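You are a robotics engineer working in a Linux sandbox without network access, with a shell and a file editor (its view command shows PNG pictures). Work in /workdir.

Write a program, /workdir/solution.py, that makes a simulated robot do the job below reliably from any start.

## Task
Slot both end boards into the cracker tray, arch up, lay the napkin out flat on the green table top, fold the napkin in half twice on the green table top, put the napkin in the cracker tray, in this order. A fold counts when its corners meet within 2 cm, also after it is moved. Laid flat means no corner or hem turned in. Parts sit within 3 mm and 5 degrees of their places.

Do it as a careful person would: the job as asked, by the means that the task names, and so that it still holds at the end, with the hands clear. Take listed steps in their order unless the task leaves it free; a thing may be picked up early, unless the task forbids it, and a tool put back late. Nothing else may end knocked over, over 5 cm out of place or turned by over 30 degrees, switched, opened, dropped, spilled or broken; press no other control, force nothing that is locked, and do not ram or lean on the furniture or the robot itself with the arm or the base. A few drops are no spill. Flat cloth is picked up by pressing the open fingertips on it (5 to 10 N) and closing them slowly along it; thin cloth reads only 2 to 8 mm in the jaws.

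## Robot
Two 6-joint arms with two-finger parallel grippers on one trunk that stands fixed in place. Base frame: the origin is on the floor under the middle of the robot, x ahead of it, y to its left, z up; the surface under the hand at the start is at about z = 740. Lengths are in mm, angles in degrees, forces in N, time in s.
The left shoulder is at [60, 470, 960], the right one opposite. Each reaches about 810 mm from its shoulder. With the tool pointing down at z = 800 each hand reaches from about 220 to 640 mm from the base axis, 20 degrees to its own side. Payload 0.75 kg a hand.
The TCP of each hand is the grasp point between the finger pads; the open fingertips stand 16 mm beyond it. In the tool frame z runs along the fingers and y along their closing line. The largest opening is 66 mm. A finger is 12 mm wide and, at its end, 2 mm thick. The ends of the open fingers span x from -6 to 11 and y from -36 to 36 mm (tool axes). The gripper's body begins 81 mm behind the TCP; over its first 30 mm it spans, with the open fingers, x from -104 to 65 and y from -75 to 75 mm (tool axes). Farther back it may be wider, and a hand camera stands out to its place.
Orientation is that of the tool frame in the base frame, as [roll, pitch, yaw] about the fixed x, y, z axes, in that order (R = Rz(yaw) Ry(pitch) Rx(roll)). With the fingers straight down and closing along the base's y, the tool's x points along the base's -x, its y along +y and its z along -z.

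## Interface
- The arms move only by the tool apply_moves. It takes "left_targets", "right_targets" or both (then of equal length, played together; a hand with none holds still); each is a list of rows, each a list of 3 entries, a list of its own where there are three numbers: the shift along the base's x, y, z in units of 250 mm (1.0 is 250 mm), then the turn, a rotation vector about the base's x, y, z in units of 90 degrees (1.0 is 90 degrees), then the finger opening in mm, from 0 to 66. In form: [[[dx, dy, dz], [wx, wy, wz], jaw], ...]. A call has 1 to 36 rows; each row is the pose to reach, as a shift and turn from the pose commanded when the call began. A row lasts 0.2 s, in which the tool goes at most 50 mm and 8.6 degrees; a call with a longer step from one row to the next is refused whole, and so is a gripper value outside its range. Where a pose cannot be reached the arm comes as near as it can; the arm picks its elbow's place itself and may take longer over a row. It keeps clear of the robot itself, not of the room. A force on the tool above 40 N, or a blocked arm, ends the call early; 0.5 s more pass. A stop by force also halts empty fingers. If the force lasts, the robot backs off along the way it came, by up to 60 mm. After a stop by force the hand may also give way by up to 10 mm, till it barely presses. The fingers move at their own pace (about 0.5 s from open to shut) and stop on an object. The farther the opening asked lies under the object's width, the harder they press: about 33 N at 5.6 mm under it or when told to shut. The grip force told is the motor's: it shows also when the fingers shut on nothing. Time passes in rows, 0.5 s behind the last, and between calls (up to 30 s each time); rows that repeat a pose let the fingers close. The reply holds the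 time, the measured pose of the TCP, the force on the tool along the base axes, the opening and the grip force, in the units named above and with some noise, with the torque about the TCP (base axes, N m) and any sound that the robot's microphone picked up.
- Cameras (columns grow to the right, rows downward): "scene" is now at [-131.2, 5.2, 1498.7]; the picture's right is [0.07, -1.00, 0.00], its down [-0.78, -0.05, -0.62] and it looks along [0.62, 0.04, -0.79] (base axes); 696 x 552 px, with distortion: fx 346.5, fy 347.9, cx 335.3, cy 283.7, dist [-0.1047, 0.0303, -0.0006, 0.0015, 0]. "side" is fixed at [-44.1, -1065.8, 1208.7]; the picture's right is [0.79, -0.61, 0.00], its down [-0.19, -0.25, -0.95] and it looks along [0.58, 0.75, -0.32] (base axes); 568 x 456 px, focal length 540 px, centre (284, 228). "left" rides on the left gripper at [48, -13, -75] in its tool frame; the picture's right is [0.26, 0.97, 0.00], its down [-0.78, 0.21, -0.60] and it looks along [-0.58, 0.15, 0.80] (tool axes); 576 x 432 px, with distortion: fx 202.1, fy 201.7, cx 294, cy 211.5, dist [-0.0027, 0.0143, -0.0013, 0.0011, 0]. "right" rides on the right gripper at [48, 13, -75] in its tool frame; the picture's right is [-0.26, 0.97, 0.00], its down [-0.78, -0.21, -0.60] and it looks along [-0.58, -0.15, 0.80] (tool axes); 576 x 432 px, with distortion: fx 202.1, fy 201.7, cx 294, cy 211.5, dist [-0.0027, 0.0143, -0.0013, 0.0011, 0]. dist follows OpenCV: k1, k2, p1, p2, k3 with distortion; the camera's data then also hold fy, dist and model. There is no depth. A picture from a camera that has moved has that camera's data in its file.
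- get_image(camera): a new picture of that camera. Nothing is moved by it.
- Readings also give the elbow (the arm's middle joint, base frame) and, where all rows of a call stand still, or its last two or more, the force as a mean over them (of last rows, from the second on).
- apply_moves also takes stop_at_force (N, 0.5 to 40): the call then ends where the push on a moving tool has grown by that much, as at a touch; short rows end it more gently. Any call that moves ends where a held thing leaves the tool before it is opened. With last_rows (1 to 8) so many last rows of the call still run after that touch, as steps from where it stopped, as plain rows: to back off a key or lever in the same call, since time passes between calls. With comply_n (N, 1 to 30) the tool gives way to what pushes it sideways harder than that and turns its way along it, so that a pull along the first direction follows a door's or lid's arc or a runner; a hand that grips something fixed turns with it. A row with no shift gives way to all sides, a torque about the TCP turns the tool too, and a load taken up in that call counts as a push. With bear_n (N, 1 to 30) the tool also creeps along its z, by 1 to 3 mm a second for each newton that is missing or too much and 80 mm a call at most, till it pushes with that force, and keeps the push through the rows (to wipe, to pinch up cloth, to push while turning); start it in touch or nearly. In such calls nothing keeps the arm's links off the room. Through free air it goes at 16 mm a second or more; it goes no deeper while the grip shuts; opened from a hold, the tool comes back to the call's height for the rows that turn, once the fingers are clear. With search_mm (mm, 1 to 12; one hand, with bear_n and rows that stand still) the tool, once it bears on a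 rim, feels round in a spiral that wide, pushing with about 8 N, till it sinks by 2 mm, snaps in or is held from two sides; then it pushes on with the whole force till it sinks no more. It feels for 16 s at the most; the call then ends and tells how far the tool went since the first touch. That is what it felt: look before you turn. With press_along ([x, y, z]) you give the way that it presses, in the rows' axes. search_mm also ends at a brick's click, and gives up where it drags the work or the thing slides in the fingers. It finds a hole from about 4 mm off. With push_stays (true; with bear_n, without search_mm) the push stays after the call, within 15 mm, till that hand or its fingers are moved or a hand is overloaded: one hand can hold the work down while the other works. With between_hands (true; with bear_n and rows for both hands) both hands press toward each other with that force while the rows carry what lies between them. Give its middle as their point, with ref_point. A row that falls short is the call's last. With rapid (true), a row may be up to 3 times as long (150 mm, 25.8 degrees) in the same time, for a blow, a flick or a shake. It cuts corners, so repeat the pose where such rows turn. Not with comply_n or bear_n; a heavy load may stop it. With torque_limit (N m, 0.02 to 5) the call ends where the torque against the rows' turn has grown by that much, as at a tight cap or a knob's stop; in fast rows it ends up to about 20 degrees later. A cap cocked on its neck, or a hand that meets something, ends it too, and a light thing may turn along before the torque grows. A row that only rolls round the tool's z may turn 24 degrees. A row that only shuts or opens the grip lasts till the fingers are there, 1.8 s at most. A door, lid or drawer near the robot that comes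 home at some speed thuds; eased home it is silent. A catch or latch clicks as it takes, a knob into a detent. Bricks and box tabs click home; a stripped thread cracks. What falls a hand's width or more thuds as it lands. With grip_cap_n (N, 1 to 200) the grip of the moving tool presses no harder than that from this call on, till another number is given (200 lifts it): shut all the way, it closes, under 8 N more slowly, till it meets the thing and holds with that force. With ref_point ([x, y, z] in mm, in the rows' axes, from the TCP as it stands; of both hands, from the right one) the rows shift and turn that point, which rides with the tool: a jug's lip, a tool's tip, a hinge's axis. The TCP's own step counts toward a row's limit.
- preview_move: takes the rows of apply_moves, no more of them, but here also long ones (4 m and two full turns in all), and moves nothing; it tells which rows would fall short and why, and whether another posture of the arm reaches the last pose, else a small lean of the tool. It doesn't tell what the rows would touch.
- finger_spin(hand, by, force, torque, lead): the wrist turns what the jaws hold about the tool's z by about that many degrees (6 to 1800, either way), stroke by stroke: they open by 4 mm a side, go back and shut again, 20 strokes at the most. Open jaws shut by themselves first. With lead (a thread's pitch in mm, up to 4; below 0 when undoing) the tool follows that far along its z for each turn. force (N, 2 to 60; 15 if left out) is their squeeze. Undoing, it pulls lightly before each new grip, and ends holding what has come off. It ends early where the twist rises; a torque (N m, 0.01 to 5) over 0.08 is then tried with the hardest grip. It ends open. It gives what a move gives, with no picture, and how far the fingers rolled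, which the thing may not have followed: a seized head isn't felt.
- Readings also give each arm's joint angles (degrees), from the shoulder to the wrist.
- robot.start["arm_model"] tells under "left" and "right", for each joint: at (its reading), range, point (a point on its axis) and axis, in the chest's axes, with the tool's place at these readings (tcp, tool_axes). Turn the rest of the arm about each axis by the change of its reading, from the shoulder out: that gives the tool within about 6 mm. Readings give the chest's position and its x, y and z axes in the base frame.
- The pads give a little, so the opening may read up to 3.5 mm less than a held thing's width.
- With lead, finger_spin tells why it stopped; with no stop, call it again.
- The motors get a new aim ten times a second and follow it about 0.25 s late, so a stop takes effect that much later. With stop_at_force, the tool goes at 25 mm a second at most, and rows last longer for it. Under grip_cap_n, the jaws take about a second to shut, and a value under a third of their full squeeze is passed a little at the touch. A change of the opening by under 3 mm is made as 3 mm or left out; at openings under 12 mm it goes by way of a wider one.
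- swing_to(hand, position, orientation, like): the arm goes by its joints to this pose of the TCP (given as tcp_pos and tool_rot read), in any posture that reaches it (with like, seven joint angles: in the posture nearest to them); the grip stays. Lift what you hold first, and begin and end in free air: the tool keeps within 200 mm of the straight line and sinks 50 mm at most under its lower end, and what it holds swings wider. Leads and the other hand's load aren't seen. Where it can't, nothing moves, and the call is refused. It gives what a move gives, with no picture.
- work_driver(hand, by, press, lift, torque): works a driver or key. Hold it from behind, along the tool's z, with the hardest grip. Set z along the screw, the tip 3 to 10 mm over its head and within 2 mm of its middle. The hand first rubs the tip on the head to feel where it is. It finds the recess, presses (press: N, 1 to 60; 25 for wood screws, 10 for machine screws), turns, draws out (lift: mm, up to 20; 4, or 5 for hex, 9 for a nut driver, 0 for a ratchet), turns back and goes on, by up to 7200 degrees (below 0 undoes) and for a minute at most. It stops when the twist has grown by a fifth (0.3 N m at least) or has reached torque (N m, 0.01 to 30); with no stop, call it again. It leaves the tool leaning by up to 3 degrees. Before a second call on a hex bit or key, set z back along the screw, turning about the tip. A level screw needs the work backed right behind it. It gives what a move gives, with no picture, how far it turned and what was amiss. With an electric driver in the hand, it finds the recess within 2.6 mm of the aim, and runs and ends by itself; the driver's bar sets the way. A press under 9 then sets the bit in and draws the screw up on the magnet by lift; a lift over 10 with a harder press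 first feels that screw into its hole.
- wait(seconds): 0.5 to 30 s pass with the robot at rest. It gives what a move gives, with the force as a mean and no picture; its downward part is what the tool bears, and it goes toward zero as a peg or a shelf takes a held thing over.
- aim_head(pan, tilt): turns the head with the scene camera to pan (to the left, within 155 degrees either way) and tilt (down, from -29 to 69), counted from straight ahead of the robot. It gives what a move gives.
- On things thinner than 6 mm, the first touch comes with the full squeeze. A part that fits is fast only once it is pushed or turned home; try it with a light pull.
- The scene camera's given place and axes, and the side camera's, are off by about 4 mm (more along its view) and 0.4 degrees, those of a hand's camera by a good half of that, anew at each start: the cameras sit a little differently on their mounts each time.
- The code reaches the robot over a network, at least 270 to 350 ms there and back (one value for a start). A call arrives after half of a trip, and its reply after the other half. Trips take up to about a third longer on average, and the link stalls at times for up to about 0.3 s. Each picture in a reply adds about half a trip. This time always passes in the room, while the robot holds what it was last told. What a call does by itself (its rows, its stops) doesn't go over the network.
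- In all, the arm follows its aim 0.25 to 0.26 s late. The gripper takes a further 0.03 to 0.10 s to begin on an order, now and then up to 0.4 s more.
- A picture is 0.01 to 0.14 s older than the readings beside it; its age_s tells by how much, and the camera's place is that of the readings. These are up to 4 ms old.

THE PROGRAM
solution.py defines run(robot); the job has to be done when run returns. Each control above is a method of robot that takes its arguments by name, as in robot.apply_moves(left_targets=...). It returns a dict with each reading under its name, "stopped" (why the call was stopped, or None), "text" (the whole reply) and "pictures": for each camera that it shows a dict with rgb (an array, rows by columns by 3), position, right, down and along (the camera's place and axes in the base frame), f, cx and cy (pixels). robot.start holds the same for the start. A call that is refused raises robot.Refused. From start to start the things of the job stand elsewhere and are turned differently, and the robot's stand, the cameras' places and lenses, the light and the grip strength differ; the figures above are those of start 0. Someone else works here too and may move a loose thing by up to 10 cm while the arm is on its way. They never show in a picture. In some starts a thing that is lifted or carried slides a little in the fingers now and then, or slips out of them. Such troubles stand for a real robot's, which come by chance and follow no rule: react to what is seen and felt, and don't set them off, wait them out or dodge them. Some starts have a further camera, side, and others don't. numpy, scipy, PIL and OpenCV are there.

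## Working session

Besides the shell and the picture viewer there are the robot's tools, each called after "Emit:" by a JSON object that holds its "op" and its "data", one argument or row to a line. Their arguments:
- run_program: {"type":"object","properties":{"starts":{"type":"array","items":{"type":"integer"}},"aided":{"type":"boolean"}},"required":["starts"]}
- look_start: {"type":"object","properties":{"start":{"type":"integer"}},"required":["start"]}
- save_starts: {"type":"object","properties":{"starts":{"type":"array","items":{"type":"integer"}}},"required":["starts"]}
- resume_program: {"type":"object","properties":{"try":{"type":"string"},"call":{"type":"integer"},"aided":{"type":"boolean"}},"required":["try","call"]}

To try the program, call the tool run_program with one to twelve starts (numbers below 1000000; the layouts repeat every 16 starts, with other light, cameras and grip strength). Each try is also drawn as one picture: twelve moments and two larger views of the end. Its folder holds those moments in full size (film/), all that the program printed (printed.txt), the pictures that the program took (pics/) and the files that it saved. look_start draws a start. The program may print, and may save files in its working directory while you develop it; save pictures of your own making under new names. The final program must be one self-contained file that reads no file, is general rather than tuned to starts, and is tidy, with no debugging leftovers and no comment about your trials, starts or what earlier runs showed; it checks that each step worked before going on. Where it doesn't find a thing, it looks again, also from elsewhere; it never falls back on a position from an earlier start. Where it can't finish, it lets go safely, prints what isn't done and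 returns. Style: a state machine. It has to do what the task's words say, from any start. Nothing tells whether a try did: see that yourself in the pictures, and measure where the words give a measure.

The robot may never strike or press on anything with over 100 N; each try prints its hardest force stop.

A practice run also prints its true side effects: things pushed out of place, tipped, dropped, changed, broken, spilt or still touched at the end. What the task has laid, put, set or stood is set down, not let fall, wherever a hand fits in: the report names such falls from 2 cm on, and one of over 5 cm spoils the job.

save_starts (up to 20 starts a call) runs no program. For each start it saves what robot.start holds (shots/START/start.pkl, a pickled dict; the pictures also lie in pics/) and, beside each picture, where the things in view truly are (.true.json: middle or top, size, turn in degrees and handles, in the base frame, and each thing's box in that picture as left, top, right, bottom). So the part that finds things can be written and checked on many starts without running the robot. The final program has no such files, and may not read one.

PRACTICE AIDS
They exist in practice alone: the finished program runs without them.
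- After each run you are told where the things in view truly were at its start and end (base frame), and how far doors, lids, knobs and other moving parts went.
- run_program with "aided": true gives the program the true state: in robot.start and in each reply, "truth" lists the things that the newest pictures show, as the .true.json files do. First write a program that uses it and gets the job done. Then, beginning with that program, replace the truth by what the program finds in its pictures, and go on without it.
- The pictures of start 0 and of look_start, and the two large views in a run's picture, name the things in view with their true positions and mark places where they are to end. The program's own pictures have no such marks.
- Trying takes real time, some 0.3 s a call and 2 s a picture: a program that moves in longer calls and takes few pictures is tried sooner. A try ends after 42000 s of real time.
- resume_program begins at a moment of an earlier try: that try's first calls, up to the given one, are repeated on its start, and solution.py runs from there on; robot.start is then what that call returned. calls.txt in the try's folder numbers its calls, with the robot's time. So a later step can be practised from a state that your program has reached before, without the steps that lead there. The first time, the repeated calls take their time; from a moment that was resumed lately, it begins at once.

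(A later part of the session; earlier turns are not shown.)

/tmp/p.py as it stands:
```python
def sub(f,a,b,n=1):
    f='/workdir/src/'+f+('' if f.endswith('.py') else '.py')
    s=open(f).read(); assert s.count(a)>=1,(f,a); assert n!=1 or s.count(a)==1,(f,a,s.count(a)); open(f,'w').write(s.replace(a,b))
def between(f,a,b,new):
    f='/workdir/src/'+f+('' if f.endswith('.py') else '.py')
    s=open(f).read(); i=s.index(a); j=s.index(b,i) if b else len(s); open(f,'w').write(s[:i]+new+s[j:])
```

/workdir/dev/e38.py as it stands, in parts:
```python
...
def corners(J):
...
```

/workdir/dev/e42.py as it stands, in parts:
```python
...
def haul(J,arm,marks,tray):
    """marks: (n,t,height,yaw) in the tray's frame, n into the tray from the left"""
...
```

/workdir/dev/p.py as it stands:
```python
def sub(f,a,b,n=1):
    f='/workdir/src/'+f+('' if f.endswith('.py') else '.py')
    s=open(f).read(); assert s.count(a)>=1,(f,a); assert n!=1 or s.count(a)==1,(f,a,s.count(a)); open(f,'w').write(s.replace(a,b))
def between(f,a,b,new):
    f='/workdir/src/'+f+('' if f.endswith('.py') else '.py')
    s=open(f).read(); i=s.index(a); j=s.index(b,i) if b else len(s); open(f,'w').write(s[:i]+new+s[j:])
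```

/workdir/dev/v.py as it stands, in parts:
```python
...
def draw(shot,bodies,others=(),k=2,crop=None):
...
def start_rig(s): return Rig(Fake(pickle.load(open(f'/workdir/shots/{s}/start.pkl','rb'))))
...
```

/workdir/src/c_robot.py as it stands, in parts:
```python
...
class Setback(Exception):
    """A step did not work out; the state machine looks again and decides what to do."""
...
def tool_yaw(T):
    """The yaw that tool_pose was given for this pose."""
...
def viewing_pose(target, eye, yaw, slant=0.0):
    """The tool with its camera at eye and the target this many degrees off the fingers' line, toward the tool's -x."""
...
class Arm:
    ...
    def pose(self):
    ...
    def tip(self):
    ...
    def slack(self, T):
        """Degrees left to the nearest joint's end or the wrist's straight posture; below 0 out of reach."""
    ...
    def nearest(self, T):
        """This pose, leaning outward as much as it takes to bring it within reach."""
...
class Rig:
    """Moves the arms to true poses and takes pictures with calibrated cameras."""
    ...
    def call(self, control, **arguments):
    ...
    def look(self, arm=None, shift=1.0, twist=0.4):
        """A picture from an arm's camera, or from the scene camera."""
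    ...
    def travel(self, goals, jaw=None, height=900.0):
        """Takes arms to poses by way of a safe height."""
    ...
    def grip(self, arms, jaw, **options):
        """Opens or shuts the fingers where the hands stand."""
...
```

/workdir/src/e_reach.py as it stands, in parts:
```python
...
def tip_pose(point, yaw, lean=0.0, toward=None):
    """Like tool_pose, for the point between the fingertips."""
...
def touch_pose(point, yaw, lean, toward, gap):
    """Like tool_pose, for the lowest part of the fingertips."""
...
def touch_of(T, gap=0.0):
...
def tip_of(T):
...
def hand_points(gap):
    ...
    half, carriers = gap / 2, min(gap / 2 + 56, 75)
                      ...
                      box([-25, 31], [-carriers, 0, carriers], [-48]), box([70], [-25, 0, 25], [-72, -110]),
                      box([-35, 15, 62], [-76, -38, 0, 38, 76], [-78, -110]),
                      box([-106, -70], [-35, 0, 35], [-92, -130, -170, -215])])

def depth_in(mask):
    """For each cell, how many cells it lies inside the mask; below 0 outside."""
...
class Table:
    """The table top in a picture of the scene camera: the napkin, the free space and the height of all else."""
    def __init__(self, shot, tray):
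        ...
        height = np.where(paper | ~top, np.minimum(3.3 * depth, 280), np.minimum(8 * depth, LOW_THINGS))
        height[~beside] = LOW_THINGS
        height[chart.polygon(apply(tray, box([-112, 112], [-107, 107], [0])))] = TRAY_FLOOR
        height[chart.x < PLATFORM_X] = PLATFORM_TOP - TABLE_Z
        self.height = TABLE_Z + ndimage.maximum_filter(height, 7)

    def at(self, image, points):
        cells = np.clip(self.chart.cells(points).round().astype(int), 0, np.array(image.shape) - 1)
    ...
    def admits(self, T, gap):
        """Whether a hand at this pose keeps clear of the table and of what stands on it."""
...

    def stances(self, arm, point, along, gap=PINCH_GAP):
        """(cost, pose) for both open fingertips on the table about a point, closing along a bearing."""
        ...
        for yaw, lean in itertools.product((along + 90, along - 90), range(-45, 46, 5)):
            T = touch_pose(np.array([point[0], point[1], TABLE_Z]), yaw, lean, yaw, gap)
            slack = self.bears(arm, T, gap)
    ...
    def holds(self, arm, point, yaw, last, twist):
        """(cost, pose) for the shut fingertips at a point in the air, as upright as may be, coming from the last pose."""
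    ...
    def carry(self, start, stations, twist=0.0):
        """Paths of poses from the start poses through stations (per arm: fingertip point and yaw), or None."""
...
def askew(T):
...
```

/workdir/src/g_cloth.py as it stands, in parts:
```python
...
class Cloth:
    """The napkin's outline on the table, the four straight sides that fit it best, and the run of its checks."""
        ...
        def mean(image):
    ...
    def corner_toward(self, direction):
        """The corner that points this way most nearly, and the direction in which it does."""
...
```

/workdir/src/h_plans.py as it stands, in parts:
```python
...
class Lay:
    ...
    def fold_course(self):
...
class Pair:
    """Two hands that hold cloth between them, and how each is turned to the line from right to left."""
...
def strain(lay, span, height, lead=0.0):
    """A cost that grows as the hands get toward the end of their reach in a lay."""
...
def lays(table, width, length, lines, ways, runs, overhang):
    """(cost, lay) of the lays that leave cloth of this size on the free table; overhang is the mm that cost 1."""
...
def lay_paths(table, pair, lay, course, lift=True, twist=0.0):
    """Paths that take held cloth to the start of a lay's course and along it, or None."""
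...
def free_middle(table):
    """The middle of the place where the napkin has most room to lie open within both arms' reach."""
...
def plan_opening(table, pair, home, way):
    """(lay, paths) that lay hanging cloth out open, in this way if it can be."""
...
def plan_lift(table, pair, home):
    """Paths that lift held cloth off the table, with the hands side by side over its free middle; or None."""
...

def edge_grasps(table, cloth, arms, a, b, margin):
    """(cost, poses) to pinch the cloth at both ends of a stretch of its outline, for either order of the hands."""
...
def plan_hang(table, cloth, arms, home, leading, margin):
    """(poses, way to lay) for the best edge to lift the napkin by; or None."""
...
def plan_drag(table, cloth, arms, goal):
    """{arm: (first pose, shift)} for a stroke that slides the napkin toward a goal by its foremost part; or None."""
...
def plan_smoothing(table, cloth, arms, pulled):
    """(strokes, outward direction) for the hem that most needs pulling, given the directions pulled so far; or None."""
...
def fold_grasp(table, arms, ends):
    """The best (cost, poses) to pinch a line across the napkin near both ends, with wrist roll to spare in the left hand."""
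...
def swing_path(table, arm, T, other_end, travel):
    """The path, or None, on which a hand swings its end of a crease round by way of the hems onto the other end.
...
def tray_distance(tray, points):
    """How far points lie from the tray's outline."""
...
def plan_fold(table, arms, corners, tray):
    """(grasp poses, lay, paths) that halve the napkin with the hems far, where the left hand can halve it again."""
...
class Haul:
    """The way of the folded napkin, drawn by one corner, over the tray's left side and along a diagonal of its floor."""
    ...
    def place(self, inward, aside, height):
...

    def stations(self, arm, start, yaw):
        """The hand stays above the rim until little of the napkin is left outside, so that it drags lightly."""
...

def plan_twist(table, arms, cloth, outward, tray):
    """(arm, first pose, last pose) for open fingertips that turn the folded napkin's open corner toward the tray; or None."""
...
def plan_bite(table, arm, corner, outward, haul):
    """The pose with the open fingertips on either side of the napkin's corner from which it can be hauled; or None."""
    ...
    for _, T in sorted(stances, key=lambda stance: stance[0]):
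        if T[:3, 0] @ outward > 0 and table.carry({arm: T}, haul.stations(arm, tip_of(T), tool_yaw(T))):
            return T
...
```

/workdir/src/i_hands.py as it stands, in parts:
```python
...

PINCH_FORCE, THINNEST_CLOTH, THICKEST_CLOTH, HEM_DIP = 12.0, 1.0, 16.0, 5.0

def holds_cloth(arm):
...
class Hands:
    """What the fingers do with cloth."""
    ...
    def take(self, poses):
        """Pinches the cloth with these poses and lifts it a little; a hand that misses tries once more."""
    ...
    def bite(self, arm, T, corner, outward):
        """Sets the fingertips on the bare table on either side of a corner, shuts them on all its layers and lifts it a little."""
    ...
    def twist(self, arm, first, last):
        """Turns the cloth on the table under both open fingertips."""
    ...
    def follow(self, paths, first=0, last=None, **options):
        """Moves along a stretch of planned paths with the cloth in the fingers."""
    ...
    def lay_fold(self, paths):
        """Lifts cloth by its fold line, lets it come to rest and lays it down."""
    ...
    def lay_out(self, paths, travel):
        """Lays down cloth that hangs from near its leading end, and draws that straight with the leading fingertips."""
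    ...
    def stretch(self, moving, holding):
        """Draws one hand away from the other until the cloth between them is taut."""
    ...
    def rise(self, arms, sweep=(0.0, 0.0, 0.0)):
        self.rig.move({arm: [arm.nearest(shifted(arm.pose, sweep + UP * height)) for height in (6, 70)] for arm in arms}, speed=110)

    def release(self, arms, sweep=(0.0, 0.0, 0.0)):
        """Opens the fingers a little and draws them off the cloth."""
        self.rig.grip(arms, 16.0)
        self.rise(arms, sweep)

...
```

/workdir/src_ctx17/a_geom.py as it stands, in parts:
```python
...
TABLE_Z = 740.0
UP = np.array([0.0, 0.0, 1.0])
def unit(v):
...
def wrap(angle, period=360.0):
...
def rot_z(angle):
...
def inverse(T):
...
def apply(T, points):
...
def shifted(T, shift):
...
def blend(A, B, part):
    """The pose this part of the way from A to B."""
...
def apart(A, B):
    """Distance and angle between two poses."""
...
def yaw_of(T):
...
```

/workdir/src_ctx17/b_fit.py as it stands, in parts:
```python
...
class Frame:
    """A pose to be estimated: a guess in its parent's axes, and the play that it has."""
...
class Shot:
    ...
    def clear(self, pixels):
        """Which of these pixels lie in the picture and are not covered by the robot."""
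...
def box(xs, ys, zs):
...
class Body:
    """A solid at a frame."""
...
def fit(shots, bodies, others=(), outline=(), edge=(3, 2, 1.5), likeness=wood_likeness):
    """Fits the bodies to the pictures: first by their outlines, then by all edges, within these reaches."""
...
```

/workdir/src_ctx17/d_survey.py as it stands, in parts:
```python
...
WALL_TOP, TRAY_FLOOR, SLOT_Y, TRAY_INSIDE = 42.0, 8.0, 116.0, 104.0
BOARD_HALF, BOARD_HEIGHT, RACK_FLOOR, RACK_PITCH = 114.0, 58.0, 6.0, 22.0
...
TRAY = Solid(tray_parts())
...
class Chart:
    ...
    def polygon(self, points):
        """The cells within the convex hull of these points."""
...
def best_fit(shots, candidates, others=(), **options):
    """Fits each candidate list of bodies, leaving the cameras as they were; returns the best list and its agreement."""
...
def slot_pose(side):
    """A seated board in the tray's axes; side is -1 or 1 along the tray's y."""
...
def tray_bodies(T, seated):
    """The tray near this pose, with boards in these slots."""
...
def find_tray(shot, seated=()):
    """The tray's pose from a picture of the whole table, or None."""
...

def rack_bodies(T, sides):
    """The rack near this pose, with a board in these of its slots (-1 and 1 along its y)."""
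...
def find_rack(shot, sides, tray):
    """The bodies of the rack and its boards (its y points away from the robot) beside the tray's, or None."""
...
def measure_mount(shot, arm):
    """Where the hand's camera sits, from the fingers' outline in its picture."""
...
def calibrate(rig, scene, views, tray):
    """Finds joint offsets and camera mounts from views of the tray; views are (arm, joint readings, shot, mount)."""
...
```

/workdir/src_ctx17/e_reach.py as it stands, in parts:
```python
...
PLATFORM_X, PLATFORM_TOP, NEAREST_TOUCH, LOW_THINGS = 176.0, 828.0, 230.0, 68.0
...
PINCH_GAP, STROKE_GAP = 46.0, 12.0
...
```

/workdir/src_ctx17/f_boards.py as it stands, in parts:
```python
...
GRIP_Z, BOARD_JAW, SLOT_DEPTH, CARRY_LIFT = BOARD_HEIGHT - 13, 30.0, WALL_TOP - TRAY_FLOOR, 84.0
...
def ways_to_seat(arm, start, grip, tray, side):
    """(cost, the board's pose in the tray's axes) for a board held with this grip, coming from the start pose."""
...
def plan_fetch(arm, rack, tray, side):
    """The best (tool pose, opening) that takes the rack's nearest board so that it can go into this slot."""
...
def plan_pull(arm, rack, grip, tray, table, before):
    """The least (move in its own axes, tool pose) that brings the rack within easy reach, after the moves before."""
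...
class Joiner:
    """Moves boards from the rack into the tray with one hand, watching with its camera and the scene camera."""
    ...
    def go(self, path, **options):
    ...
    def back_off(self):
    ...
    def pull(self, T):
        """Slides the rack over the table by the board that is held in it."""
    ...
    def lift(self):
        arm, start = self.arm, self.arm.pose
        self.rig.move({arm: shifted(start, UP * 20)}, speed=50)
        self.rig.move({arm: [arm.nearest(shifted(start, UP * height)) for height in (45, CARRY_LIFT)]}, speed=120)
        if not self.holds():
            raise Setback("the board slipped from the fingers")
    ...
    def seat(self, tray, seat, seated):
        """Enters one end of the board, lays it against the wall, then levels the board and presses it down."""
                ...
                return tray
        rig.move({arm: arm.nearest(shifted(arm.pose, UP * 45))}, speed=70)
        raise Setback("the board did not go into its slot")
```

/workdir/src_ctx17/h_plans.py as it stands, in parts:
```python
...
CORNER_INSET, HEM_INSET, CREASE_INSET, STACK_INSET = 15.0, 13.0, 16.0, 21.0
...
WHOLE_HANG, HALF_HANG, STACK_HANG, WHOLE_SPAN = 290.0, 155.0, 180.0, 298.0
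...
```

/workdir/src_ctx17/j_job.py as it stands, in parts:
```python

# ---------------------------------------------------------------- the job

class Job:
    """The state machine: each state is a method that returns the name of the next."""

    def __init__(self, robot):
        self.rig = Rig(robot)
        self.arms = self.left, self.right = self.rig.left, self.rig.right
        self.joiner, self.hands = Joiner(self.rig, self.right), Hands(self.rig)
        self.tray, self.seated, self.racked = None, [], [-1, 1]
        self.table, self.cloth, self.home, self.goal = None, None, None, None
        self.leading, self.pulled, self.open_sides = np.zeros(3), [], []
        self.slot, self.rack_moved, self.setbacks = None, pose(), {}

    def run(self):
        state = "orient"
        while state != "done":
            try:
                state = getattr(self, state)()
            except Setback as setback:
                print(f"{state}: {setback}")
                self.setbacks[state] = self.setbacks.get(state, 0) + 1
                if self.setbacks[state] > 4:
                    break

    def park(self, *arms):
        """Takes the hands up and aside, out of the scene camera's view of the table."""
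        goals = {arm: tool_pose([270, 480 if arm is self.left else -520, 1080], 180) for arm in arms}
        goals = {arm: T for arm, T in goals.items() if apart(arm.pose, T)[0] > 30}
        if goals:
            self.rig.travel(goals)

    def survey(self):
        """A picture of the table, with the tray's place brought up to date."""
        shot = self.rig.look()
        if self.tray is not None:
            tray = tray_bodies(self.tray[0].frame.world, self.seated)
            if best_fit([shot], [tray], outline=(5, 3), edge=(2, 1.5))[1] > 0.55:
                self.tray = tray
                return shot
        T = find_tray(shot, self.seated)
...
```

```bash
cd /workdir/dev; python3 - <<'EOF'
from p import *
sub('c_robot','''        if goals:
            self.travel(goals)
''','''        try:
            if goals:
                self.travel(goals)
        except Setback:
            for arm in goals:
                away = unit((arm.pose[:3, 3] - (self.right if arm is self.left else self.left).pose[:3, 3]) * [0.3, 1, 0])
                self.move({arm: [arm.nearest(shifted(arm.pose, away * step + UP * step / 3)) for step in (45, 90)]})
            for arm, T in goals.items():
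                self.travel({arm: T})
''')
sub('f_boards','''        rig.move({arm: arm.nearest(shifted(arm.pose, UP * 45))}, speed=70)
        raise Setback("the board did not go into its slot")
''','''        rig.move({arm: arm.nearest(shifted(arm.pose, UP * 45))}, speed=70)
        raise Setback("the board did not go into its slot")

    def stand_in(self, tray):
        """Stands the held board on the tray's floor, across its corners, and lets go."""
        poses = [tray[0].frame.world @ pose(UP * TRAY_FLOOR, rot_z(yaw)) @ self.grip for yaw in (45, 135, 225, 315)]
        T = max(poses, key=self.arm.slack)
        self.rig.travel({self.arm: shifted(T, UP * 30)}, height=TABLE_Z + GRIP_Z + CARRY_LIFT + 20)
        self.rig.move({self.arm: T}, speed=25, stop_at_force=10)
        self.back_off()
''')
sub('d_survey','''def rack_bodies(''','''def seated_boards(shot, tray):
    """The slots of the tray at this pose in which the picture shows a board."""
    seated = []
    for side in (-1, 1):
        bodies = tray_bodies(tray, [side])
        if best_fit([shot], [bodies[1:]], bodies[:1], edge=(2, 1.5))[1] > 0.6:
            seated.append(side)
    return seated


def rack_bodies(''')
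open('/workdir/src/j_job.py','w').write('''

# ---------------------------------------------------------------- the job

STEPS = ("slot both end boards into the tray", "lay the napkin out flat", "fold the napkin twice", "put the napkin in the tray")
GAZES = ((0.0, 52.0), (-12.0, 55.0), (12.0, 49.0))

# Per state: how often it may be entered, and the state that follows a setback in it.
STATES = {
    "orient": (3, "orient"), "fetch_board": (8, "count_boards"), "seat_board": (10, "count_boards"),
    "count_boards": (14, "count_boards"), "spread": (90, "set_down"), "drag": (10, "set_down"), "hang": (24, "set_down"),
    "smooth": (45, "set_down"), "fold": (8, "set_down"), "check_fold": (30, "set_down"), "aim": (14, "set_down"),
    "stow": (10, "set_down"), "inspect": (10, "inspect"), "retrieve": (6, "set_down"), "set_down": (24, "set_down"),
    "give_up": (2, "give_up")}


class Job:
    """The state machine: each state is a method that returns the name of the next."""

    def __init__(self, robot):
        self.rig = Rig(robot)
        self.arms = self.left, self.right = self.rig.left, self.rig.right
        self.joiner, self.hands = Joiner(self.rig, self.right), Hands(self.rig)
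        self.steps_done, self.visits, self.setbacks, self.gaze = 0, dict.fromkeys(STATES, 0), dict.fromkeys(STATES, 0), 0
        self.tray, self.seated, self.slot, self.rack_moved = None, [], None, pose()
        self.table, self.cloth, self.home, self.goal = None, None, None, None
        self.leading, self.pulled, self.open_corner, self.aims = np.zeros(3), [], None, 0

    def run(self):
        state = "orient"
        while state != "done":
            state = self.step(state)
        print("Not done: " + "; ".join(STEPS[self.steps_done:]) if self.steps_done < len(STEPS) else "The job is done.")

    def step(self, state):
        limit, recovery = STATES[state]
        self.visits[state] += 1
        if self.visits[state] > limit:
            return "done" if state == "give_up" else "give_up"
        try:
            return getattr(self, state)()
        except Setback as setback:
            print(f"{state}: {setback}")
            self.setbacks[state] += 1
            return recovery

    # ------------------------------------------------------------ looking

    @property
    def tray_pose(self):
        return self.tray[0].frame.world

    def search(self, find, name):
        """What find makes of a scene picture; as long as that is None, the head looks from another direction."""
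        for _ in GAZES:
            found = find(self.rig.look())
            if found is not None:
                return found
            self.gaze = (self.gaze + 1) % len(GAZES)
            self.rig.call("aim_head", pan=GAZES[self.gaze][0], tilt=GAZES[self.gaze][1])
        raise Setback(f"{name} is not to be seen")

    def track_tray(self, shot):
        """Brings the tray's place up to date; returns the picture if that shows it."""
        if self.tray is not None:
            tray = tray_bodies(self.tray_pose, self.seated)
            if best_fit([shot], [tray], outline=(5, 3), edge=(2, 1.5))[1] > 0.55:
                self.tray = tray
                return shot
        T = find_tray(shot, self.seated)
        if T is None:
            return None
        self.tray = tray_bodies(T, self.seated)
        return shot

    def view_napkin(self):
        """Looks at the table with the hands out of the way; the cloth is None if the napkin is all in the tray."""
        def find(shot):
            table = self.track_tray(shot) and Table(shot, self.tray_pose)
            return table if table and (table.cloth is not None or table.stowed is not None) else None

        self.rig.park(*self.arms)
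        self.table = self.search(find, "the napkin")
        self.cloth = None if self.table.cloth is None else Cloth(self.table)
        self.home = free_middle(self.table)
        return self.table, self.cloth

    def orient(self):
        """Finds the tray, and calibrates both arms and all cameras on it."""
        rig, left, right = self.rig, self.left, self.right
        rig.park(left, right)
        rig.call("aim_head", pan=GAZES[self.gaze][0], tilt=GAZES[self.gaze][1])
        self.search(self.track_tray, "the tray")
        tray = self.tray_pose
        middle, views = tray[:3, 3] + UP * 20, []
        for group in ([(right, middle + [-80, -40, 350], 180, 8), (left, [380, 330, 1000], 90, 52)],
                      [(right, middle + [-60, 230, 260], 90, 48)],
                      [(right, middle + [40, -120, 280], 90, 0), (left, [450, 150, 1000], 45, 50)],
                      [(right, middle + [-100, -200, 300], 230, 45), (left, [330, 20, 1000], 100, 45)]):
            rig.travel({arm: arm.nearest(viewing_pose(middle, np.array(eye), yaw, slant)) for arm, eye, yaw, slant in group})
            for arm, *_ in group:
                shot = rig.look(arm, 15, 5)
                mount = measure_mount(shot, arm)
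                if fit([shot], [Body(TRAY, Frame(tray))], outline=(40, 30, 20, 10, 5)).min() > 0.5:
                    views.append((arm, arm.q.copy(), shot, mount))
        rig.park(left, right)
        self.tray = tray_bodies(calibrate(rig, rig.look(), views, tray), ())
        return "fetch_board"

    # ------------------------------------------------------------ the boards

    def fetch_board(self):
        """Takes the nearest board out of the rack."""
        def find(shot):
            rack = self.track_tray(shot) and find_rack(shot, [-1, 1][len(self.seated):], self.tray)
            return rack and (rack, Table(shot, self.tray_pose))

        self.rig.park(self.right)
        rack, table = self.search(find, "the rack")
        self.slot = max({-1, 1} - set(self.seated), key=lambda side: apart(self.tray_pose @ slot_pose(side), rack[0].frame.world)[0])
        rack = self.joiner.take(rack, *plan_fetch(self.right, rack, self.tray, self.slot), self.tray)
        move, T = plan_pull(self.right, rack, self.joiner.grip, self.tray, table, self.rack_moved)
        if not np.allclose(move, pose()):
            self.joiner.pull(T)
            self.rack_moved = self.rack_moved @ move
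        self.joiner.lift()
        return "seat_board"

    def seat_board(self):
        """Slots the board in the hand into the tray."""
        ways = ways_to_seat(self.right, self.right.pose, self.joiner.grip, self.tray, self.slot)
        if not ways:
            raise Setback("the slot is out of reach")
        tray = self.joiner.seat(self.tray, ways[0][1], self.seated)
        self.seated.append(self.slot)
        self.tray = tray_bodies(tray[0].frame.world, self.seated)
        return self.after_boards()

    def count_boards(self):
        """After a setback: goes on with a board that is still in the fingers, or else looks which slots are filled."""
        if self.joiner.grip is not None and self.joiner.holds():
            self.joiner.lift()
            self.search(self.track_tray, "the tray")
            return "seat_board"
        self.joiner.back_off()
        self.rig.park(self.right)
        self.seated = seated_boards(self.search(self.track_tray, "the tray"), self.tray_pose)
        self.tray = tray_bodies(self.tray_pose, self.seated)
        return self.after_boards()

    def after_boards(self):
        if len(self.seated) < 2:
            return "fetch_board"
        self.steps_done = 1
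        return "spread"

    # ------------------------------------------------------------ laying the napkin flat

    def spread(self):
        """Looks at the napkin and decides how to get it flat."""
        table, cloth = self.view_napkin()
        self.steps_done, self.open_corner, self.goal = 1, None, self.home
        if cloth is None or table.stowed is not None and cloth.share < 0.3:
            return "retrieve"
        flaws = cloth.flaws(table.near)
        if flaws < 1.1 + 0.15 * len(self.pulled) + 0.05 * self.visits["hang"]:
            self.steps_done = 2
            return "fold"
        if cloth.nearly_open and len(self.pulled) < 3 and flaws < 6.5 - 1.5 * len(self.pulled):
            return "smooth"
        return "drag" if np.linalg.norm(cloth.middle - self.home) > 130 else "hang"

    def drag(self):
        """Slides the napkin over the table by its foremost part, which also loosens a heap."""
        strokes = plan_drag(self.table, self.cloth, self.arms, self.goal)
        if strokes is None:
            raise Setback("the napkin is out of reach")
        self.hands.draw(strokes)
        self.leading = np.zeros(3)
        return "spread"

    def hang(self):
        """Lifts the napkin by the ends of its most hem-like edge, stretches it and lays it out."""
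        margin = CORNER_INSET + 5 * self.setbacks["hang"] % 15
        plan = plan_hang(self.table, self.cloth, self.arms, self.home, self.leading, margin)
        if plan is None:
            self.goal = self.home + [0, 160, 0]
            return "drag"
        poses, way = plan
        self.pulled = []
        self.hands.take(poses)
        paths = plan_lift(self.table, self.pair(), self.home)
        if paths is None:
            raise Setback("the napkin cannot be lifted")
        self.hands.follow(paths, speed=130, hold=2)
        self.hands.stretch(self.left, self.right)
        lay, paths = plan_opening(self.table, self.pair(), self.home, way)
        self.hands.lay_out(paths, lay.travel)
        self.leading = lay.travel
        return "spread"

    def pair(self):
        return Pair({arm: arm.pose for arm in self.arms})

    def smooth(self):
        """Pulls the hem straight that needs it most, with the fingertips on its two corners."""
        plan = plan_smoothing(self.table, self.cloth, self.arms, self.pulled)
        if plan is None:
            return "hang"
        self.pulled.append(plan[1])
        self.hands.draw(plan[0])
        return "spread"

    # ------------------------------------------------------------ folding and stowing

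    def fold(self):
        """Lifts the napkin by its middle line and lays it down doubled; then swings one end of the crease onto the other."""
        left, right = self.arms
        plan = plan_fold(self.table, self.arms, self.cloth.corners, self.tray_pose)
        if plan is None or self.setbacks["fold"] % 3 == 2:
            self.setbacks["fold"] += plan is not None
            return "hang"
        poses, lay, paths = plan
        self.hands.take(poses)
        self.hands.lay_fold(paths)
        other_end = right.tip
        self.hands.release([right], 14 * lay.travel)
        self.rig.park(right)
        swing = swing_path(self.table, left, left.pose, other_end, lay.travel)
        if swing is None:
            raise Setback("the second fold is out of reach")
        self.hands.follow(swing, 0, -3, speed=100)
        self.hands.follow(swing, -3, None, speed=100)
        self.hands.release([left], 14 * lay.travel)
        self.open_corner, self.aims = -unit(lay.travel + lay.across), 0
        return "check_fold"

    def check_fold(self):
        """Looks whether the napkin is a neat quarter, and whether the corner where its four corners lie points to the tray."""
        _, cloth = self.view_napkin()
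        if cloth is None or not cloth.folded:
            print("The napkin does not lie neatly folded; laying it out again.")
            return "spread"
        self.steps_done = 3
        corner, self.open_corner = cloth.corner_toward(self.open_corner)
        ready = (Haul(self.tray_pose, cloth.middle).direction @ self.open_corner > math.cos(math.radians(22))
                 and tray_distance(self.tray_pose, corner) > 22)
        return "stow" if ready or self.aims >= 3 else "aim"

    def aim(self):
        """Turns the folded napkin so that its open corner points to the tray."""
        self.aims += 1
        plan = plan_twist(self.table, self.arms, self.cloth, self.open_corner, self.tray_pose)
        if plan is None:
            raise Setback("the folded napkin is out of reach")
        self.hands.twist(*plan)
        self.open_corner = rot_z(tool_yaw(plan[2]) - tool_yaw(plan[1])) @ self.open_corner
        return "check_fold"

    def stow(self):
        """Takes the folded napkin by all four corners at once and draws it over the rim into the tray."""
        arm, middle = self.right, self.cloth.middle
        corner, outward = self.cloth.corner_toward(self.open_corner)
        T = plan_bite(self.table, arm, corner, outward, Haul(self.tray_pose, middle))
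        if T is None:
            self.open_corner = None if self.aims >= 3 else self.open_corner
            return "aim" if self.aims < 3 else "hang"
        self.hands.bite(arm, T, corner, outward)
        thickness = arm.gap
        self.track_tray(self.rig.look())
        paths = self.table.carry({arm: arm.pose}, Haul(self.tray_pose, middle).stations(arm, arm.tip, tool_yaw(arm.pose)))
        if paths is None:
            raise Setback("the tray is out of reach with the napkin")
        self.open_corner = None
        for first, last in ((0, -2), (-2, None)):
            self.hands.follow(paths, first, last, speed=90)
            if arm.gap < thickness - LAYER_GAP:
                raise Setback("a layer of the napkin slipped from the fingers")
        self.hands.release([arm])
        return "inspect"

    def inspect(self):
        """Looks whether the napkin lies in the tray."""
        table, cloth = self.view_napkin()
        if table.stowed is None or cloth is not None and cloth.share > 0.03:
            print("The napkin is not all in the tray; laying it out again.")
            return "spread"
        self.steps_done = 4
        return "done"

    # ------------------------------------------------------------ recovery

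    def retrieve(self):
        """Pinches the napkin where it lies in the tray, to lay it back on the table."""
        depth = depth_in(self.table.stowed & self.table.chart.polygon(apply(self.tray_pose, box([-70, 70], [-70, 70], [0]))))
        point = self.table.chart.place(np.unravel_index(depth.argmax(), depth.shape))
        stances = [stance for along in (0, 45, 90, 135)
                   for stance in self.table.stances(self.right, point, along + 20 * self.visits["retrieve"], level=TRAY_FLOOR)]
        if not stances:
            raise Setback("the napkin is out of reach in the tray")
        self.hands.take({self.right: min(stances, key=lambda stance: stance[0])[1]})
        return "set_down"

    def set_down(self):
        """Lays what the hands still hold of the napkin on the free table, and frees them."""
        holding = [arm for arm in self.arms if holds_cloth(arm)]
        if holding and (max(arm.tip[2] for arm in holding) > TABLE_Z + 70 or tray_distance(self.tray_pose, holding[0].tip) < 1):
            self.open_corner = None
            self.hands.rise([arm for arm in self.arms if arm not in holding and arm.tip[2] < TABLE_Z + 30])
            self.rig.park(*(arm for arm in self.arms if arm not in holding))
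            self.rig.move(plan_setting_down(self.table, holding, self.home), speed=110)
        self.hands.release([arm for arm in self.arms if arm in holding or arm.tip[2] < TABLE_Z + 30])
        return "spread" if self.open_corner is None else "check_fold"

    def give_up(self):
        """Puts down what the hands hold and takes them clear."""
        if self.joiner.grip is not None and self.joiner.holds():
            self.joiner.stand_in(self.tray)
        elif self.table is not None:
            self.set_down()
        self.rig.park(*self.arms)
        return "done"


def run(robot):
    Job(robot).run()
''')
sub('i_hands','PINCH_FORCE, THINNEST_CLOTH, THICKEST_CLOTH, HEM_DIP = 12.0, 1.0, 16.0, 5.0','PINCH_FORCE, THINNEST_CLOTH, THICKEST_CLOTH, LAYER_GAP, HEM_DIP = 12.0, 1.0, 16.0, 0.9, 5.0')
sub('i_hands','''        self.rig.move({arm: [arm.nearest(shifted(arm.pose, sweep''','''        if arms:
            self.rig.move({arm: [arm.nearest(shifted(arm.pose, sweep''')
sub('i_hands','''for height in (6, 70)] for arm in arms}, speed=110)''','''for height in (6, 70)] for arm in arms},
                          speed=110)''')
sub('i_hands','''        self.rig.grip(arms, 16.0)
''','''        if arms:
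            self.rig.grip(arms, 16.0)
''')
sub('e_reach','gap=PINCH_GAP):','gap=PINCH_GAP, level=0.0):')
sub('e_reach','np.array([point[0], point[1], TABLE_Z]), yaw, lean, yaw, gap','np.array([point[0], point[1], TABLE_Z + level]), yaw, lean, yaw, gap')
sub('f_boards','''        arm, start = self.arm, self.arm.pose
        self.rig.move({arm: shifted(start, UP * 20)}, speed=50)
        self.rig.move({arm: [arm.nearest(shifted(start, UP * height)) for height in (45, CARRY_LIFT)]}, speed=120)
''','''        """Draws the board straight up to the height at which it is carried."""
        arm, start = self.arm, self.arm.pose
        rise = TABLE_Z + RACK_FLOOR + GRIP_Z + CARRY_LIFT - start[2, 3]
        if rise > 45:
            self.rig.move({arm: shifted(start, UP * 20)}, speed=50)
            self.rig.move({arm: [arm.nearest(shifted(start, UP * height)) for height in (45, rise)]}, speed=120)
''')
sub('h_plans','''def edge_grasps(''','''def plan_setting_down(table, holding, home):
    """Paths that lift held cloth clear of the tray and trail it down onto the table's free middle."""
    middle = np.mean([arm.tip for arm in holding], axis=0)
    top = np.array([middle[0], middle[1], max(middle[2], TABLE_Z + 300)])
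    ways = [np.array([1.0, 0, 0]), np.array([0, -1.0, 0])][::1 if middle[1] > home[1] - 160 else -1]
    for way, reach in itertools.product(ways, (1.0, 0.5, 0.0)):
        places = [home + way * ahead * reach + UP * height for ahead, height in ((90, top[2] - TABLE_Z), (-10, 150), (-110, 10))]
        paths = table.carry({arm: arm.pose for arm in holding}, [
            {arm: (arm.tip + place - middle, tool_yaw(arm.pose)) for arm in holding} for place in [top] + places])
        if paths:
            return paths
    return {arm: arm.nearest(shifted(arm.pose, UP * (TABLE_Z + LOW_THINGS + 10 - middle[2]))) for arm in holding}


def edge_grasps(''')
EOF
cat > t61.py <<'EOF'
from v import *
import time,multiprocessing as mp
def pn(poses): return ' '.join('%s%s y%.0f l%.0f%s'%(a.name[0],tip_of(T)[:2].round().astype(int),tool_yaw(T),math.degrees(math.acos(min(-T[2,2],1))),'A'*bool(askew(T))) for a,T in poses.items())
class Sq: pass
def one(s):
    g=start_rig(s); sh=g.look(); tray=find_tray(sh,[]); t=Table(sh,tray); arms=(g.left,g.right); home=free_middle(t); out='%d near %d home %s stowed %s seated %s'%(s,t.near,home[:2],t.stowed is not None,seated_boards(sh,tray))
    C=home+np.array([[-1,-1,0],[1,-1,0],[1,1,0],[-1,1,0]])*173; t0=time.time()
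    p=plan_fold(t,arms,C,tray)
    if p is None: return out+' NO FOLD'
    poses,lay,paths=p
    out+='\n   F %s -> %s line %d run %d (%.0fs)'%(pn(poses),pn({a:p[-1] for a,p in paths.items()}),lay.line,lay.run,time.time()-t0)
    sw=swing_path(t,g.left,paths[g.left][-1],tip_of(paths[g.right][-1]),lay.travel)[g.left]; out+=' swing lean %.0f'%max(math.degrees(math.acos(min(-T[2,2],1))) for T in sw)
    c0=lay.end+15*lay.travel; q=Sq(); q.corners=np.array([c0,c0-173*lay.across,c0-173*(lay.across+lay.travel),c0-173*lay.travel]); o=-unit(lay.travel+lay.across)
    p=plan_twist(t,arms,q,o,tray)
    if p is None: return out+' NO TWIST'
    a,A,B=p; ang=wrap(tool_yaw(B)-tool_yaw(A)); m=q.corners.mean(0)+(touch_of(B)-touch_of(A))*[1,1,0]; o=rot_z(ang)@o; D=m+o*HALF_DIAGONAL; H=Haul(tray,m)
    out+='\n   T %s by %.0f %s gap %.0f side %d rim %d'%(pn({a:A}),ang,(m-q.corners.mean(0))[:2].round(),tray_distance(tray,D),H.side,H.rim)
    T=plan_bite(t,g.right,D,o,H)
    if T is None: return out+' NO BITE %s'%D[:2].round()
    P=t.carry({g.right:T},H.stations(g.right,tip_of(T),tool_yaw(T)))[g.right]
    return out+' B %s -> %s'%(pn({g.right:T}),pn({g.right:P[-1]}))
if __name__=='__main__':
    with mp.Pool(2) as p: print('\n'.join(p.map(one,[int(a) for a in sys.argv[1:]] or range(16))))
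EOF
time python3 t61.py
```

```text
0 near 246 home [430.  50.] stowed False seated []
   F l[430 205] y-90 l5 r[ 430 -110] y-90 l0 -> l[300 267] y-90 l0 r[300 -47] y-90 l0 line 90 run 225 (1s) swing lean 6
   T l[372  23] y75 l0 by -45 [ 6. -6.] gap 113 side 1 rim 66 B r[378 -83] y-90 l0 -> r[ 476 -438] y-53 l36
1 near 302 home [480. 158.] stowed False seated [] NO FOLD
2 near 256 home [440.  50.] stowed False seated []
   F l[440 205] y-90 l5 r[ 440 -110] y-90 l0 -> l[310 267] y-90 l0 r[310 -47] y-90 l0 line 90 run 225 (1s) swing lean 6
   T l[382  23] y60 l0 by -48 [ 6. -6.] gap 104 side 1 rim 66 B r[383 -83] y-93 l0 -> r[ 493 -418] y-48 l36
3 near 256 home [440.  74.] stowed False seated []
   F l[440 229] y-90 l5 r[440 -86] y-90 l0 -> l[320 291] y-90 l0 r[320 -23] y-90 l0 line 90 run 225 (1s) swing lean 0
   T l[392  47] y75 l0 by -46 [0. 0.] gap 57 side 1 rim 42 B r[390 -53] y-91 l0 -> r[ 499 -341] y-50 l36
4 near 226 home [410. 122.] stowed False seated []
   F l[410 277] y-90 l5 r[410 -33] y-90 l5 -> l[350 289] y-90 l0 r[350 -21] y-90 l0 line 90 run 225 (1s) swing lean 6
   T l[422  47] y75 l0 by -54 [0. 0.] gap 62 side -1 rim 42 B r[407 -52] y-99 l0 -> r[ 277 -341] y-132 l36
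5 near 248 home [430.  50.] stowed False seated []
   F l[430 205] y-90 l5 r[ 430 -110] y-90 l0 -> l[300 267] y-90 l0 r[300 -47] y-90 l0 line 90 run 225 (1s) swing lean 6
   T l[372  23] y75 l0 by -45 [ 6. -6.] gap 93 side 1 rim 42 B r[377 -83] y-90 l0 -> r[ 480 -411] y-52 l42
6 near 224 home [400.  74.] stowed False seated []
   F l[400 229] y-90 l5 r[400 -86] y-90 l0 -> l[280 255] y-90 l0 r[280 -59] y-90 l0 line 90 run 225 (1s) swing lean 6
   T l[352  11] y60 l0 by -34 [ 0. -6.] gap 91 side -1 rim 42 B r[371 -93] y-79 l0 -> r[ 285 -415] y-129 l36
7 near 296 home [470.  62.] stowed False seated []
   F l[470 217] y-90 l5 r[470 -98] y-90 l0 -> l[387 277] y-100 l0 r[333 -33] y-100 l0 line 80 run 225 (1s) swing lean 6
   T l[415  24] y60 l0 by -39 [ 6. -6.] gap 126 side 1 rim 42 B r[415 -82] y-94 l0 -> r[ 541 -424] y-43 l36
8 near 234 home [420.  86.] stowed False seated []
   F l[420 241] y-90 l5 r[420 -74] y-90 l0 -> l[300 291] y-90 l0 r[300 -23] y-90 l0 line 90 run 225 (1s) swing lean 0
   T l[372  47] y90 l0 by -62 [ 0. -0.] gap 60 side 1 rim 42 B r[342 -48] y-107 l0 -> r[ 457 -322] y-42 l36
9 near 218 home [400.  86.] stowed False seated []
   F l[400 241] y-90 l5 r[400 -74] y-90 l0 -> l[280 255] y-90 l0 r[280 -59] y-90 l0 line 90 run 225 (1s) swing lean 6
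   T l[352  11] y90 l0 by -58 [ 0. -0.] gap 70 side 1 rim 42 B r[328 -86] y-103 l0 -> r[ 440 -374] y-44 l36
10 near 224 home [400. 158.] stowed False seated []
   F l[400 313] y-90 l5 r[400   3] y-90 l10 -> l[280 253] y-90 l0 r[280 -57] y-90 l0 line 90 run 225 (1s) swing lean 6
   T l[352  11] y90 l0 by -55 [ 0. -6.] gap 88 side 1 rim 42 B r[335 -93] y-100 l0 -> r[ 431 -409] y-49 l36
11 near 244 home [430.  50.] stowed False seated []
   F l[430 205] y-90 l5 r[ 430 -110] y-90 l0 -> l[300 267] y-90 l0 r[300 -47] y-90 l0 line 90 run 225 (1s) swing lean 6
   T l[372  23] y90 l0 by -51 [-0.  0.] gap 53 side 1 rim 42 B r[361 -76] y-96 l0 -> r[ 469 -357] y-48 l36
12 near 246 home [430.  50.] stowed False seated []
   F l[430 205] y-90 l5 r[ 430 -110] y-90 l0 -> l[300 267] y-90 l0 r[300 -47] y-90 l0 line 90 run 225 (1s) swing lean 6
   T l[372  23] y75 l0 by -45 [6. 0.] gap 73 side 1 rim 42 B r[378 -77] y-90 l0 -> r[ 476 -388] y-54 l36
13 near 224 home [400.  98.] stowed False seated []
   F l[400 253] y-90 l5 r[400 -62] y-90 l0 -> l[310 303] y-90 l0 r[310 -11] y-90 l0 line 90 run 225 (1s) swing lean 0
   T l[382  59] y105 l0 by -66 [0. 0.] gap 59 side 1 rim 42 B r[346 -34] y-111 l0 -> r[ 431 -319] y-49 l36
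14 near 240 home [430.  62.] stowed False seated []
   F l[430 217] y-90 l5 r[430 -98] y-90 l0 -> l[300 267] y-90 l0 r[300 -47] y-90 l0 line 90 run 225 (1s) swing lean 6
   T l[372  23] y90 l0 by -54 [ 0. -6.] gap 80 side 1 rim 42 B r[356 -81] y-99 l0 -> r[ 490 -369] y-39 l36
15 near 222 home [400. 170.] stowed False seated []
   F l[400 325] y-90 l5 r[400  15] y-90 l15 -> l[280 373] y-90 l0 r[280  63] y-90 l6 line 90 run 225 (1s) swing lean 0
   T l[352 132] y90 l0 by -57 [0. 0.] gap 53 side 1 rim 42 B r[332  39] y-102 l10 -> r[ 432 -246] y-48 l42
real	0m15.571s
user	0m29.459s
sys	0m0.679s
```

```bash
cd /workdir/dev; python3 - <<'EOF'
from p import *
between('h_plans','    def stations(self, arm, start, yaw):','def plan_twist','''    def path(self, arm, T):
        """Poses from this one on, or None. The hand stays above the rim until little of the napkin is left outside."""
        marks = [(-125, -52, self.rim + 42, 0, 0), (-60, -50, self.rim + 62, 8, 0), (0, -18, self.rim + 62, 28, 0),
                 (46, 36, self.rim + 34, 40, 4), (70, 68, 42, 45, 8), (76, 76, TRAY_FLOOR + 4, 45, 10)]
        poses = [tip_pose(self.place(inward, aside, height + arm.floor), yaw_of(self.frame) + self.side * yaw, lean)
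                 for inward, aside, height, yaw, lean in marks]
        poses = [arm.nearest(P) for P in [shifted(blend(T, poses[0], 0.5), UP * 10)] + poses]
        return poses if min(map(arm.slack, poses)) > 0 else None


''')
sub('h_plans','table.carry({arm: T}, haul.stations(arm, tip_of(T), tool_yaw(T)))','haul.path(arm, T)')
sub('j_job','''        paths = self.table.carry({arm: arm.pose}, Haul(self.tray_pose, middle).stations(arm, arm.tip, tool_yaw(arm.pose)))
        if paths is None:''','''        path = Haul(self.tray_pose, middle).path(arm, arm.pose)
        if path is None:''')
sub('j_job','self.hands.follow(paths, first, last, speed=90)','self.hands.follow({arm: path}, first, last, speed=90)')
EOF
sed -i 's/P=t.carry({g.right:T},H.stations(g.right,tip_of(T),tool_yaw(T)))\[g.right\]/P=H.path(g.right,T); tb=tray_bodies(tray,[-1,1]); out+=" clear %.0f"%min(b.clearance(apply(Q,hand_points(16))) for b in tb for Q in P)/' t61.py
python3 t61.py | grep -v "   F\|near" | cut -c1-150; cat > t62.py <<'EOF'
from v import *
from t61 import pn
g=start_rig(1); sh=g.look(); tray=find_tray(sh,[]); t=Table(sh,tray); arms=(g.left,g.right); home=free_middle(t)
C=home+np.array([[-1,-1,0],[1,-1,0],[1,1,0],[-1,1,0]])*173; m=(C+np.roll(C,-1,0))/2
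print(tray[:2,3],yaw_of(tray))
for k in (0,1):
    gr=fold_grasp(t,arms,m[[k,k+2]]); print(gr and pn(gr[1]))
    if not gr: continue
    pair=Pair(gr[1],0.0); Ls=sorted(lays(t,pair.span+30,HALF_HANG+8,(80,90,100,110,120),[1],(200,225),1),key=lambda c:c[0]+strain(c[1],pair.span,155))
    for c,l in Ls[:60:5]:
        P=lay_paths(t,pair,l,l.fold_course()); print(round(c,1),round(strain(l,pair.span,155),1),l.end,l.line,l.run,bool(P),P and bool(swing_path(t,g.left,P[g.left][-1],tip_of(P[g.right][-1]),l.travel)))
print([[round(g.right.slack(touch_pose(m[0]+[0,13,0],y,l,y,46))) for l in range(-45,46,10)] for y in (90,-90)],[[t.admits(touch_pose(m[0]+[0,13,0],y,l,y,46),46) for l in range(-45,46,10)] for y in (90,-90)])
EOF
python3 t62.py
```

```text
   T l[372  23] y75 l0 by -45 [ 6. -6.] gap 113 side 1 rim 66 clear 5 B r[378 -83] y-90 l0 -> r[ 476 -438] y-53 l10
   T l[382  23] y60 l0 by -48 [ 6. -6.] gap 104 side 1 rim 66 clear 5 B r[383 -83] y-93 l0 -> r[ 493 -418] y-48 l10
   T l[392  47] y75 l0 by -46 [0. 0.] gap 57 side 1 rim 42 clear 5 B r[390 -53] y-91 l0 -> r[ 499 -341] y-50 l10
   T l[422  47] y75 l0 by -54 [0. 0.] gap 62 side -1 rim 42 clear 5 B r[407 -52] y-99 l0 -> r[ 277 -341] y-132 l10
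   T l[372  23] y75 l0 by -45 [ 6. -6.] gap 93 side 1 rim 42 clear 5 B r[377 -83] y-90 l0 -> r[ 480 -411] y-52 l10
   T l[352  11] y60 l0 by -34 [ 0. -6.] gap 91 side -1 rim 42 clear 5 B r[371 -93] y-79 l0 -> r[ 285 -415] y-129 l10
   T l[415  24] y60 l0 by -39 [ 6. -6.] gap 126 side 1 rim 42 clear 5 B r[415 -82] y-94 l0 -> r[ 541 -424] y-43 l10
   T l[372  47] y90 l0 by -62 [ 0. -0.] gap 60 side 1 rim 42 clear 5 B r[342 -48] y-107 l0 -> r[ 457 -322] y-42 l10
   T l[352  11] y90 l0 by -58 [ 0. -0.] gap 70 side 1 rim 42 clear 5 B r[328 -86] y-103 l0 -> r[ 440 -374] y-44 l10
   T l[352  11] y90 l0 by -55 [ 0. -6.] gap 88 side 1 rim 42 clear 5 B r[335 -93] y-100 l0 -> r[ 431 -409] y-49 l10
   T l[372  23] y90 l0 by -51 [-0.  0.] gap 53 side 1 rim 42 clear 5 B r[361 -76] y-96 l0 -> r[ 469 -357] y-48 l10
   T l[372  23] y75 l0 by -45 [6. 0.] gap 73 side 1 rim 42 clear 5 B r[378 -77] y-90 l0 -> r[ 476 -388] y-54 l10
   T l[382  59] y105 l0 by -66 [0. 0.] gap 59 side 1 rim 42 clear 5 B r[346 -34] y-111 l0 -> r[ 431 -319] y-49 l10
   T l[372  23] y90 l0 by -54 [ 0. -6.] gap 80 side 1 rim 42 clear 5 B r[356 -81] y-99 l0 -> r[ 490 -369] y-39 l10
   T l[352 132] y90 l0 by -57 [0. 0.] gap 53 side 1 rim 42 clear 5 B r[332  39] y-102 l10 -> r[ 432 -246] y-48 l10
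[ 448.7  -189.96] 13.836849613740913
None
None
[[-90, -90, -90, -90, -90, -90, 4, 10, 12, 13], [13, 12, 9, 1, -90, -90, -90, -90, -90, -90]] [[np.True_, np.True_, np.True_, np.True_, np.False_, np.False_, np.False_, np.False_, np.False_, np.False_], [np.False_, np.False_, np.False_, np.False_, np.False_, np.False_, np.True_, np.True_, np.True_, np.False_]]
```

```bash
cd /workdir/dev; cat > t63.py <<'EOF'
from v import *
import multiprocessing as mp
def one(s):
    g=start_rig(s); sh=g.look(); tray=find_tray(sh,[]); t=Table(sh,tray); arms=(g.left,g.right); home=free_middle(t); out='%d home %s\n'%(s,home[:2])
    for dx,yaw in ((-8,0),(10,0),(30,0),(15,8),(15,-8)):
        row=''
        for dy in range(-15,106,15):
            C=home+[dx,dy,0]+np.array([[-1,-1,0],[1,-1,0],[1,1,0],[-1,1,0]])@rot_z(yaw).T*173; m=(C+np.roll(C,-1,0))/2
            gr=list(filter(None,[fold_grasp(t,arms,m[[k,k+2]]) for k in(0,1)]))
            row+=' %3.0f'%min(g[0] for g in gr) if gr else '   -'
        out+='  dx%3d y%3d %s\n'%(dx,yaw,row)
    return out
if __name__=='__main__':
    with mp.Pool(2) as p: print(''.join(p.map(one,[int(a) for a in sys.argv[1:]] or range(16))))
EOF
time python3 t63.py 1 15 7 3 4 10
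```

```text
1 home [480. 158.]
  dx -8 y  0    -   -   -   -   -   -   -   -   8
  dx 10 y  0   11   -   -   -   -   -   -   -   -
  dx 30 y  0    -   -   -   -   -   -   -   -   -
  dx 15 y  8    7   9  10   -   -   -   -   -   -
  dx 15 y -8    -   -   -   3   -   -   -   -   7
15 home [400. 170.]
  dx -8 y  0    -   0   1   1   1   2   2   3   3
  dx 10 y  0    -   1   1   1   2   2   3   3   4
  dx 30 y  0    -   1   1   2   3   3   4   4   5
  dx 15 y  8    2   2   2   3   3   4   4   5   7
  dx 15 y -8    -   0   1   1   1   1   2   2   3
7 home [470.  62.]
  dx -8 y  0    0   0   0   0   0   1   1   1   2
  dx 10 y  0    0   0   0   0   1   1   1   2   2
  dx 30 y  0    0   0   1   1   1   2   2   2   3
  dx 15 y  8    1   1   1   1   2   2   3   3   4
  dx 15 y -8    0   0   0   0   0   0   1   1   1
3 home [440.  74.]
  dx -8 y  0    1   0   0   0   0   0   0   1   1
  dx 10 y  0    2   0   0   0   0   1   1   1   2
  dx 30 y  0    2   0   0   1   1   1   1   2   2
  dx 15 y  8    1   1   1   1   1   2   2   3   3
  dx 15 y -8    0   0   0   0   0   0   0   1   1
4 home [410. 122.]
  dx -8 y  0    0   0   0   0   0   1   1   1   2
  dx 10 y  0    0   0   0   0   1   1   1   2   2
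  dx 30 y  0    0   0   0   1   1   1   2   3   3
  dx 15 y  8    0   1   1   1   2   2   3   3   4
  dx 15 y -8    0   0   0   0   0   1   1   1   2
10 home [400. 158.]
  dx -8 y  0    0   0   0   1   1   1   2   2   3
  dx 10 y  0    0   0   1   1   1   2   2   3   3
  dx 30 y  0    0   1   1   1   2   2   3   3   4
  dx 15 y  8    1   1   1   2   2   3   4   4   5
  dx 15 y -8    0   0   0   1   1   1   2   2   3

real	0m22.705s
user	0m42.375s
sys	0m0.411s
```

```bash
cd /workdir/dev; python3 - <<'EOF'
from p import *
between('e_reach','        height[~beside] = LOW_THINGS','        height[chart.x < PLATFORM_X]','''        height[~beside] = LOW_THINGS
        along, aside = np.abs(apply(inverse(tray), chart.place(np.moveaxis(np.indices(height.shape), 0, -1)))[..., :2]).transpose(2, 0, 1)
        arch = TRAY_FLOOR + np.interp(along, [50, BOARD_HALF], [BOARD_HEIGHT, 36])
        height = np.select([(along < BOARD_HALF) & (np.abs(aside - SLOT_Y) < 4), (along < 112) & (aside < 131), (along < 129) & (aside < 132)],
                           [arch, TRAY_FLOOR, WALL_TOP], height)
''')
sub('e_reach','''                      box([-35, 15, 62], [-76, -38, 0, 38, 76], [-78, -110]),
                      box([-106, -70], [-35, 0, 35], [-92, -130, -170, -215])])''','''                      box([-35, -20, 15, 32, 47, 62], [-76, -38, 0, 38, 76], [-78]), box([-35, 62], [-76, 0, 76], [-110]),
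                      box([-88, -70, -52], [-35, 0, 35], [-92]), box([-106], [-35, 0, 35], [-92, -130, -170, -215])])''')
EOF
python3 t63.py 1 15
```

```text
1 home [480. 158.]
  dx -8 y  0    -   3   3   4   5   4   4   7   8
  dx 10 y  0   11   -   -   -   -   -   -   -   -
  dx 30 y  0    -   -   -   -   -   -   -   -   -
  dx 15 y  8    7   9  10   -   -   -   -   -   -
  dx 15 y -8    -   -   3   3   3   -   4   5   6
15 home [400. 170.]
  dx -8 y  0    0   0   1   1   1   2   2   3   3
  dx 10 y  0    0   1   1   1   2   2   3   3   4
  dx 30 y  0    1   1   1   2   2   3   3   4   5
  dx 15 y  8    1   2   2   2   3   4   4   5   7
  dx 15 y -8    0   0   0   1   1   1   2   2   3
```

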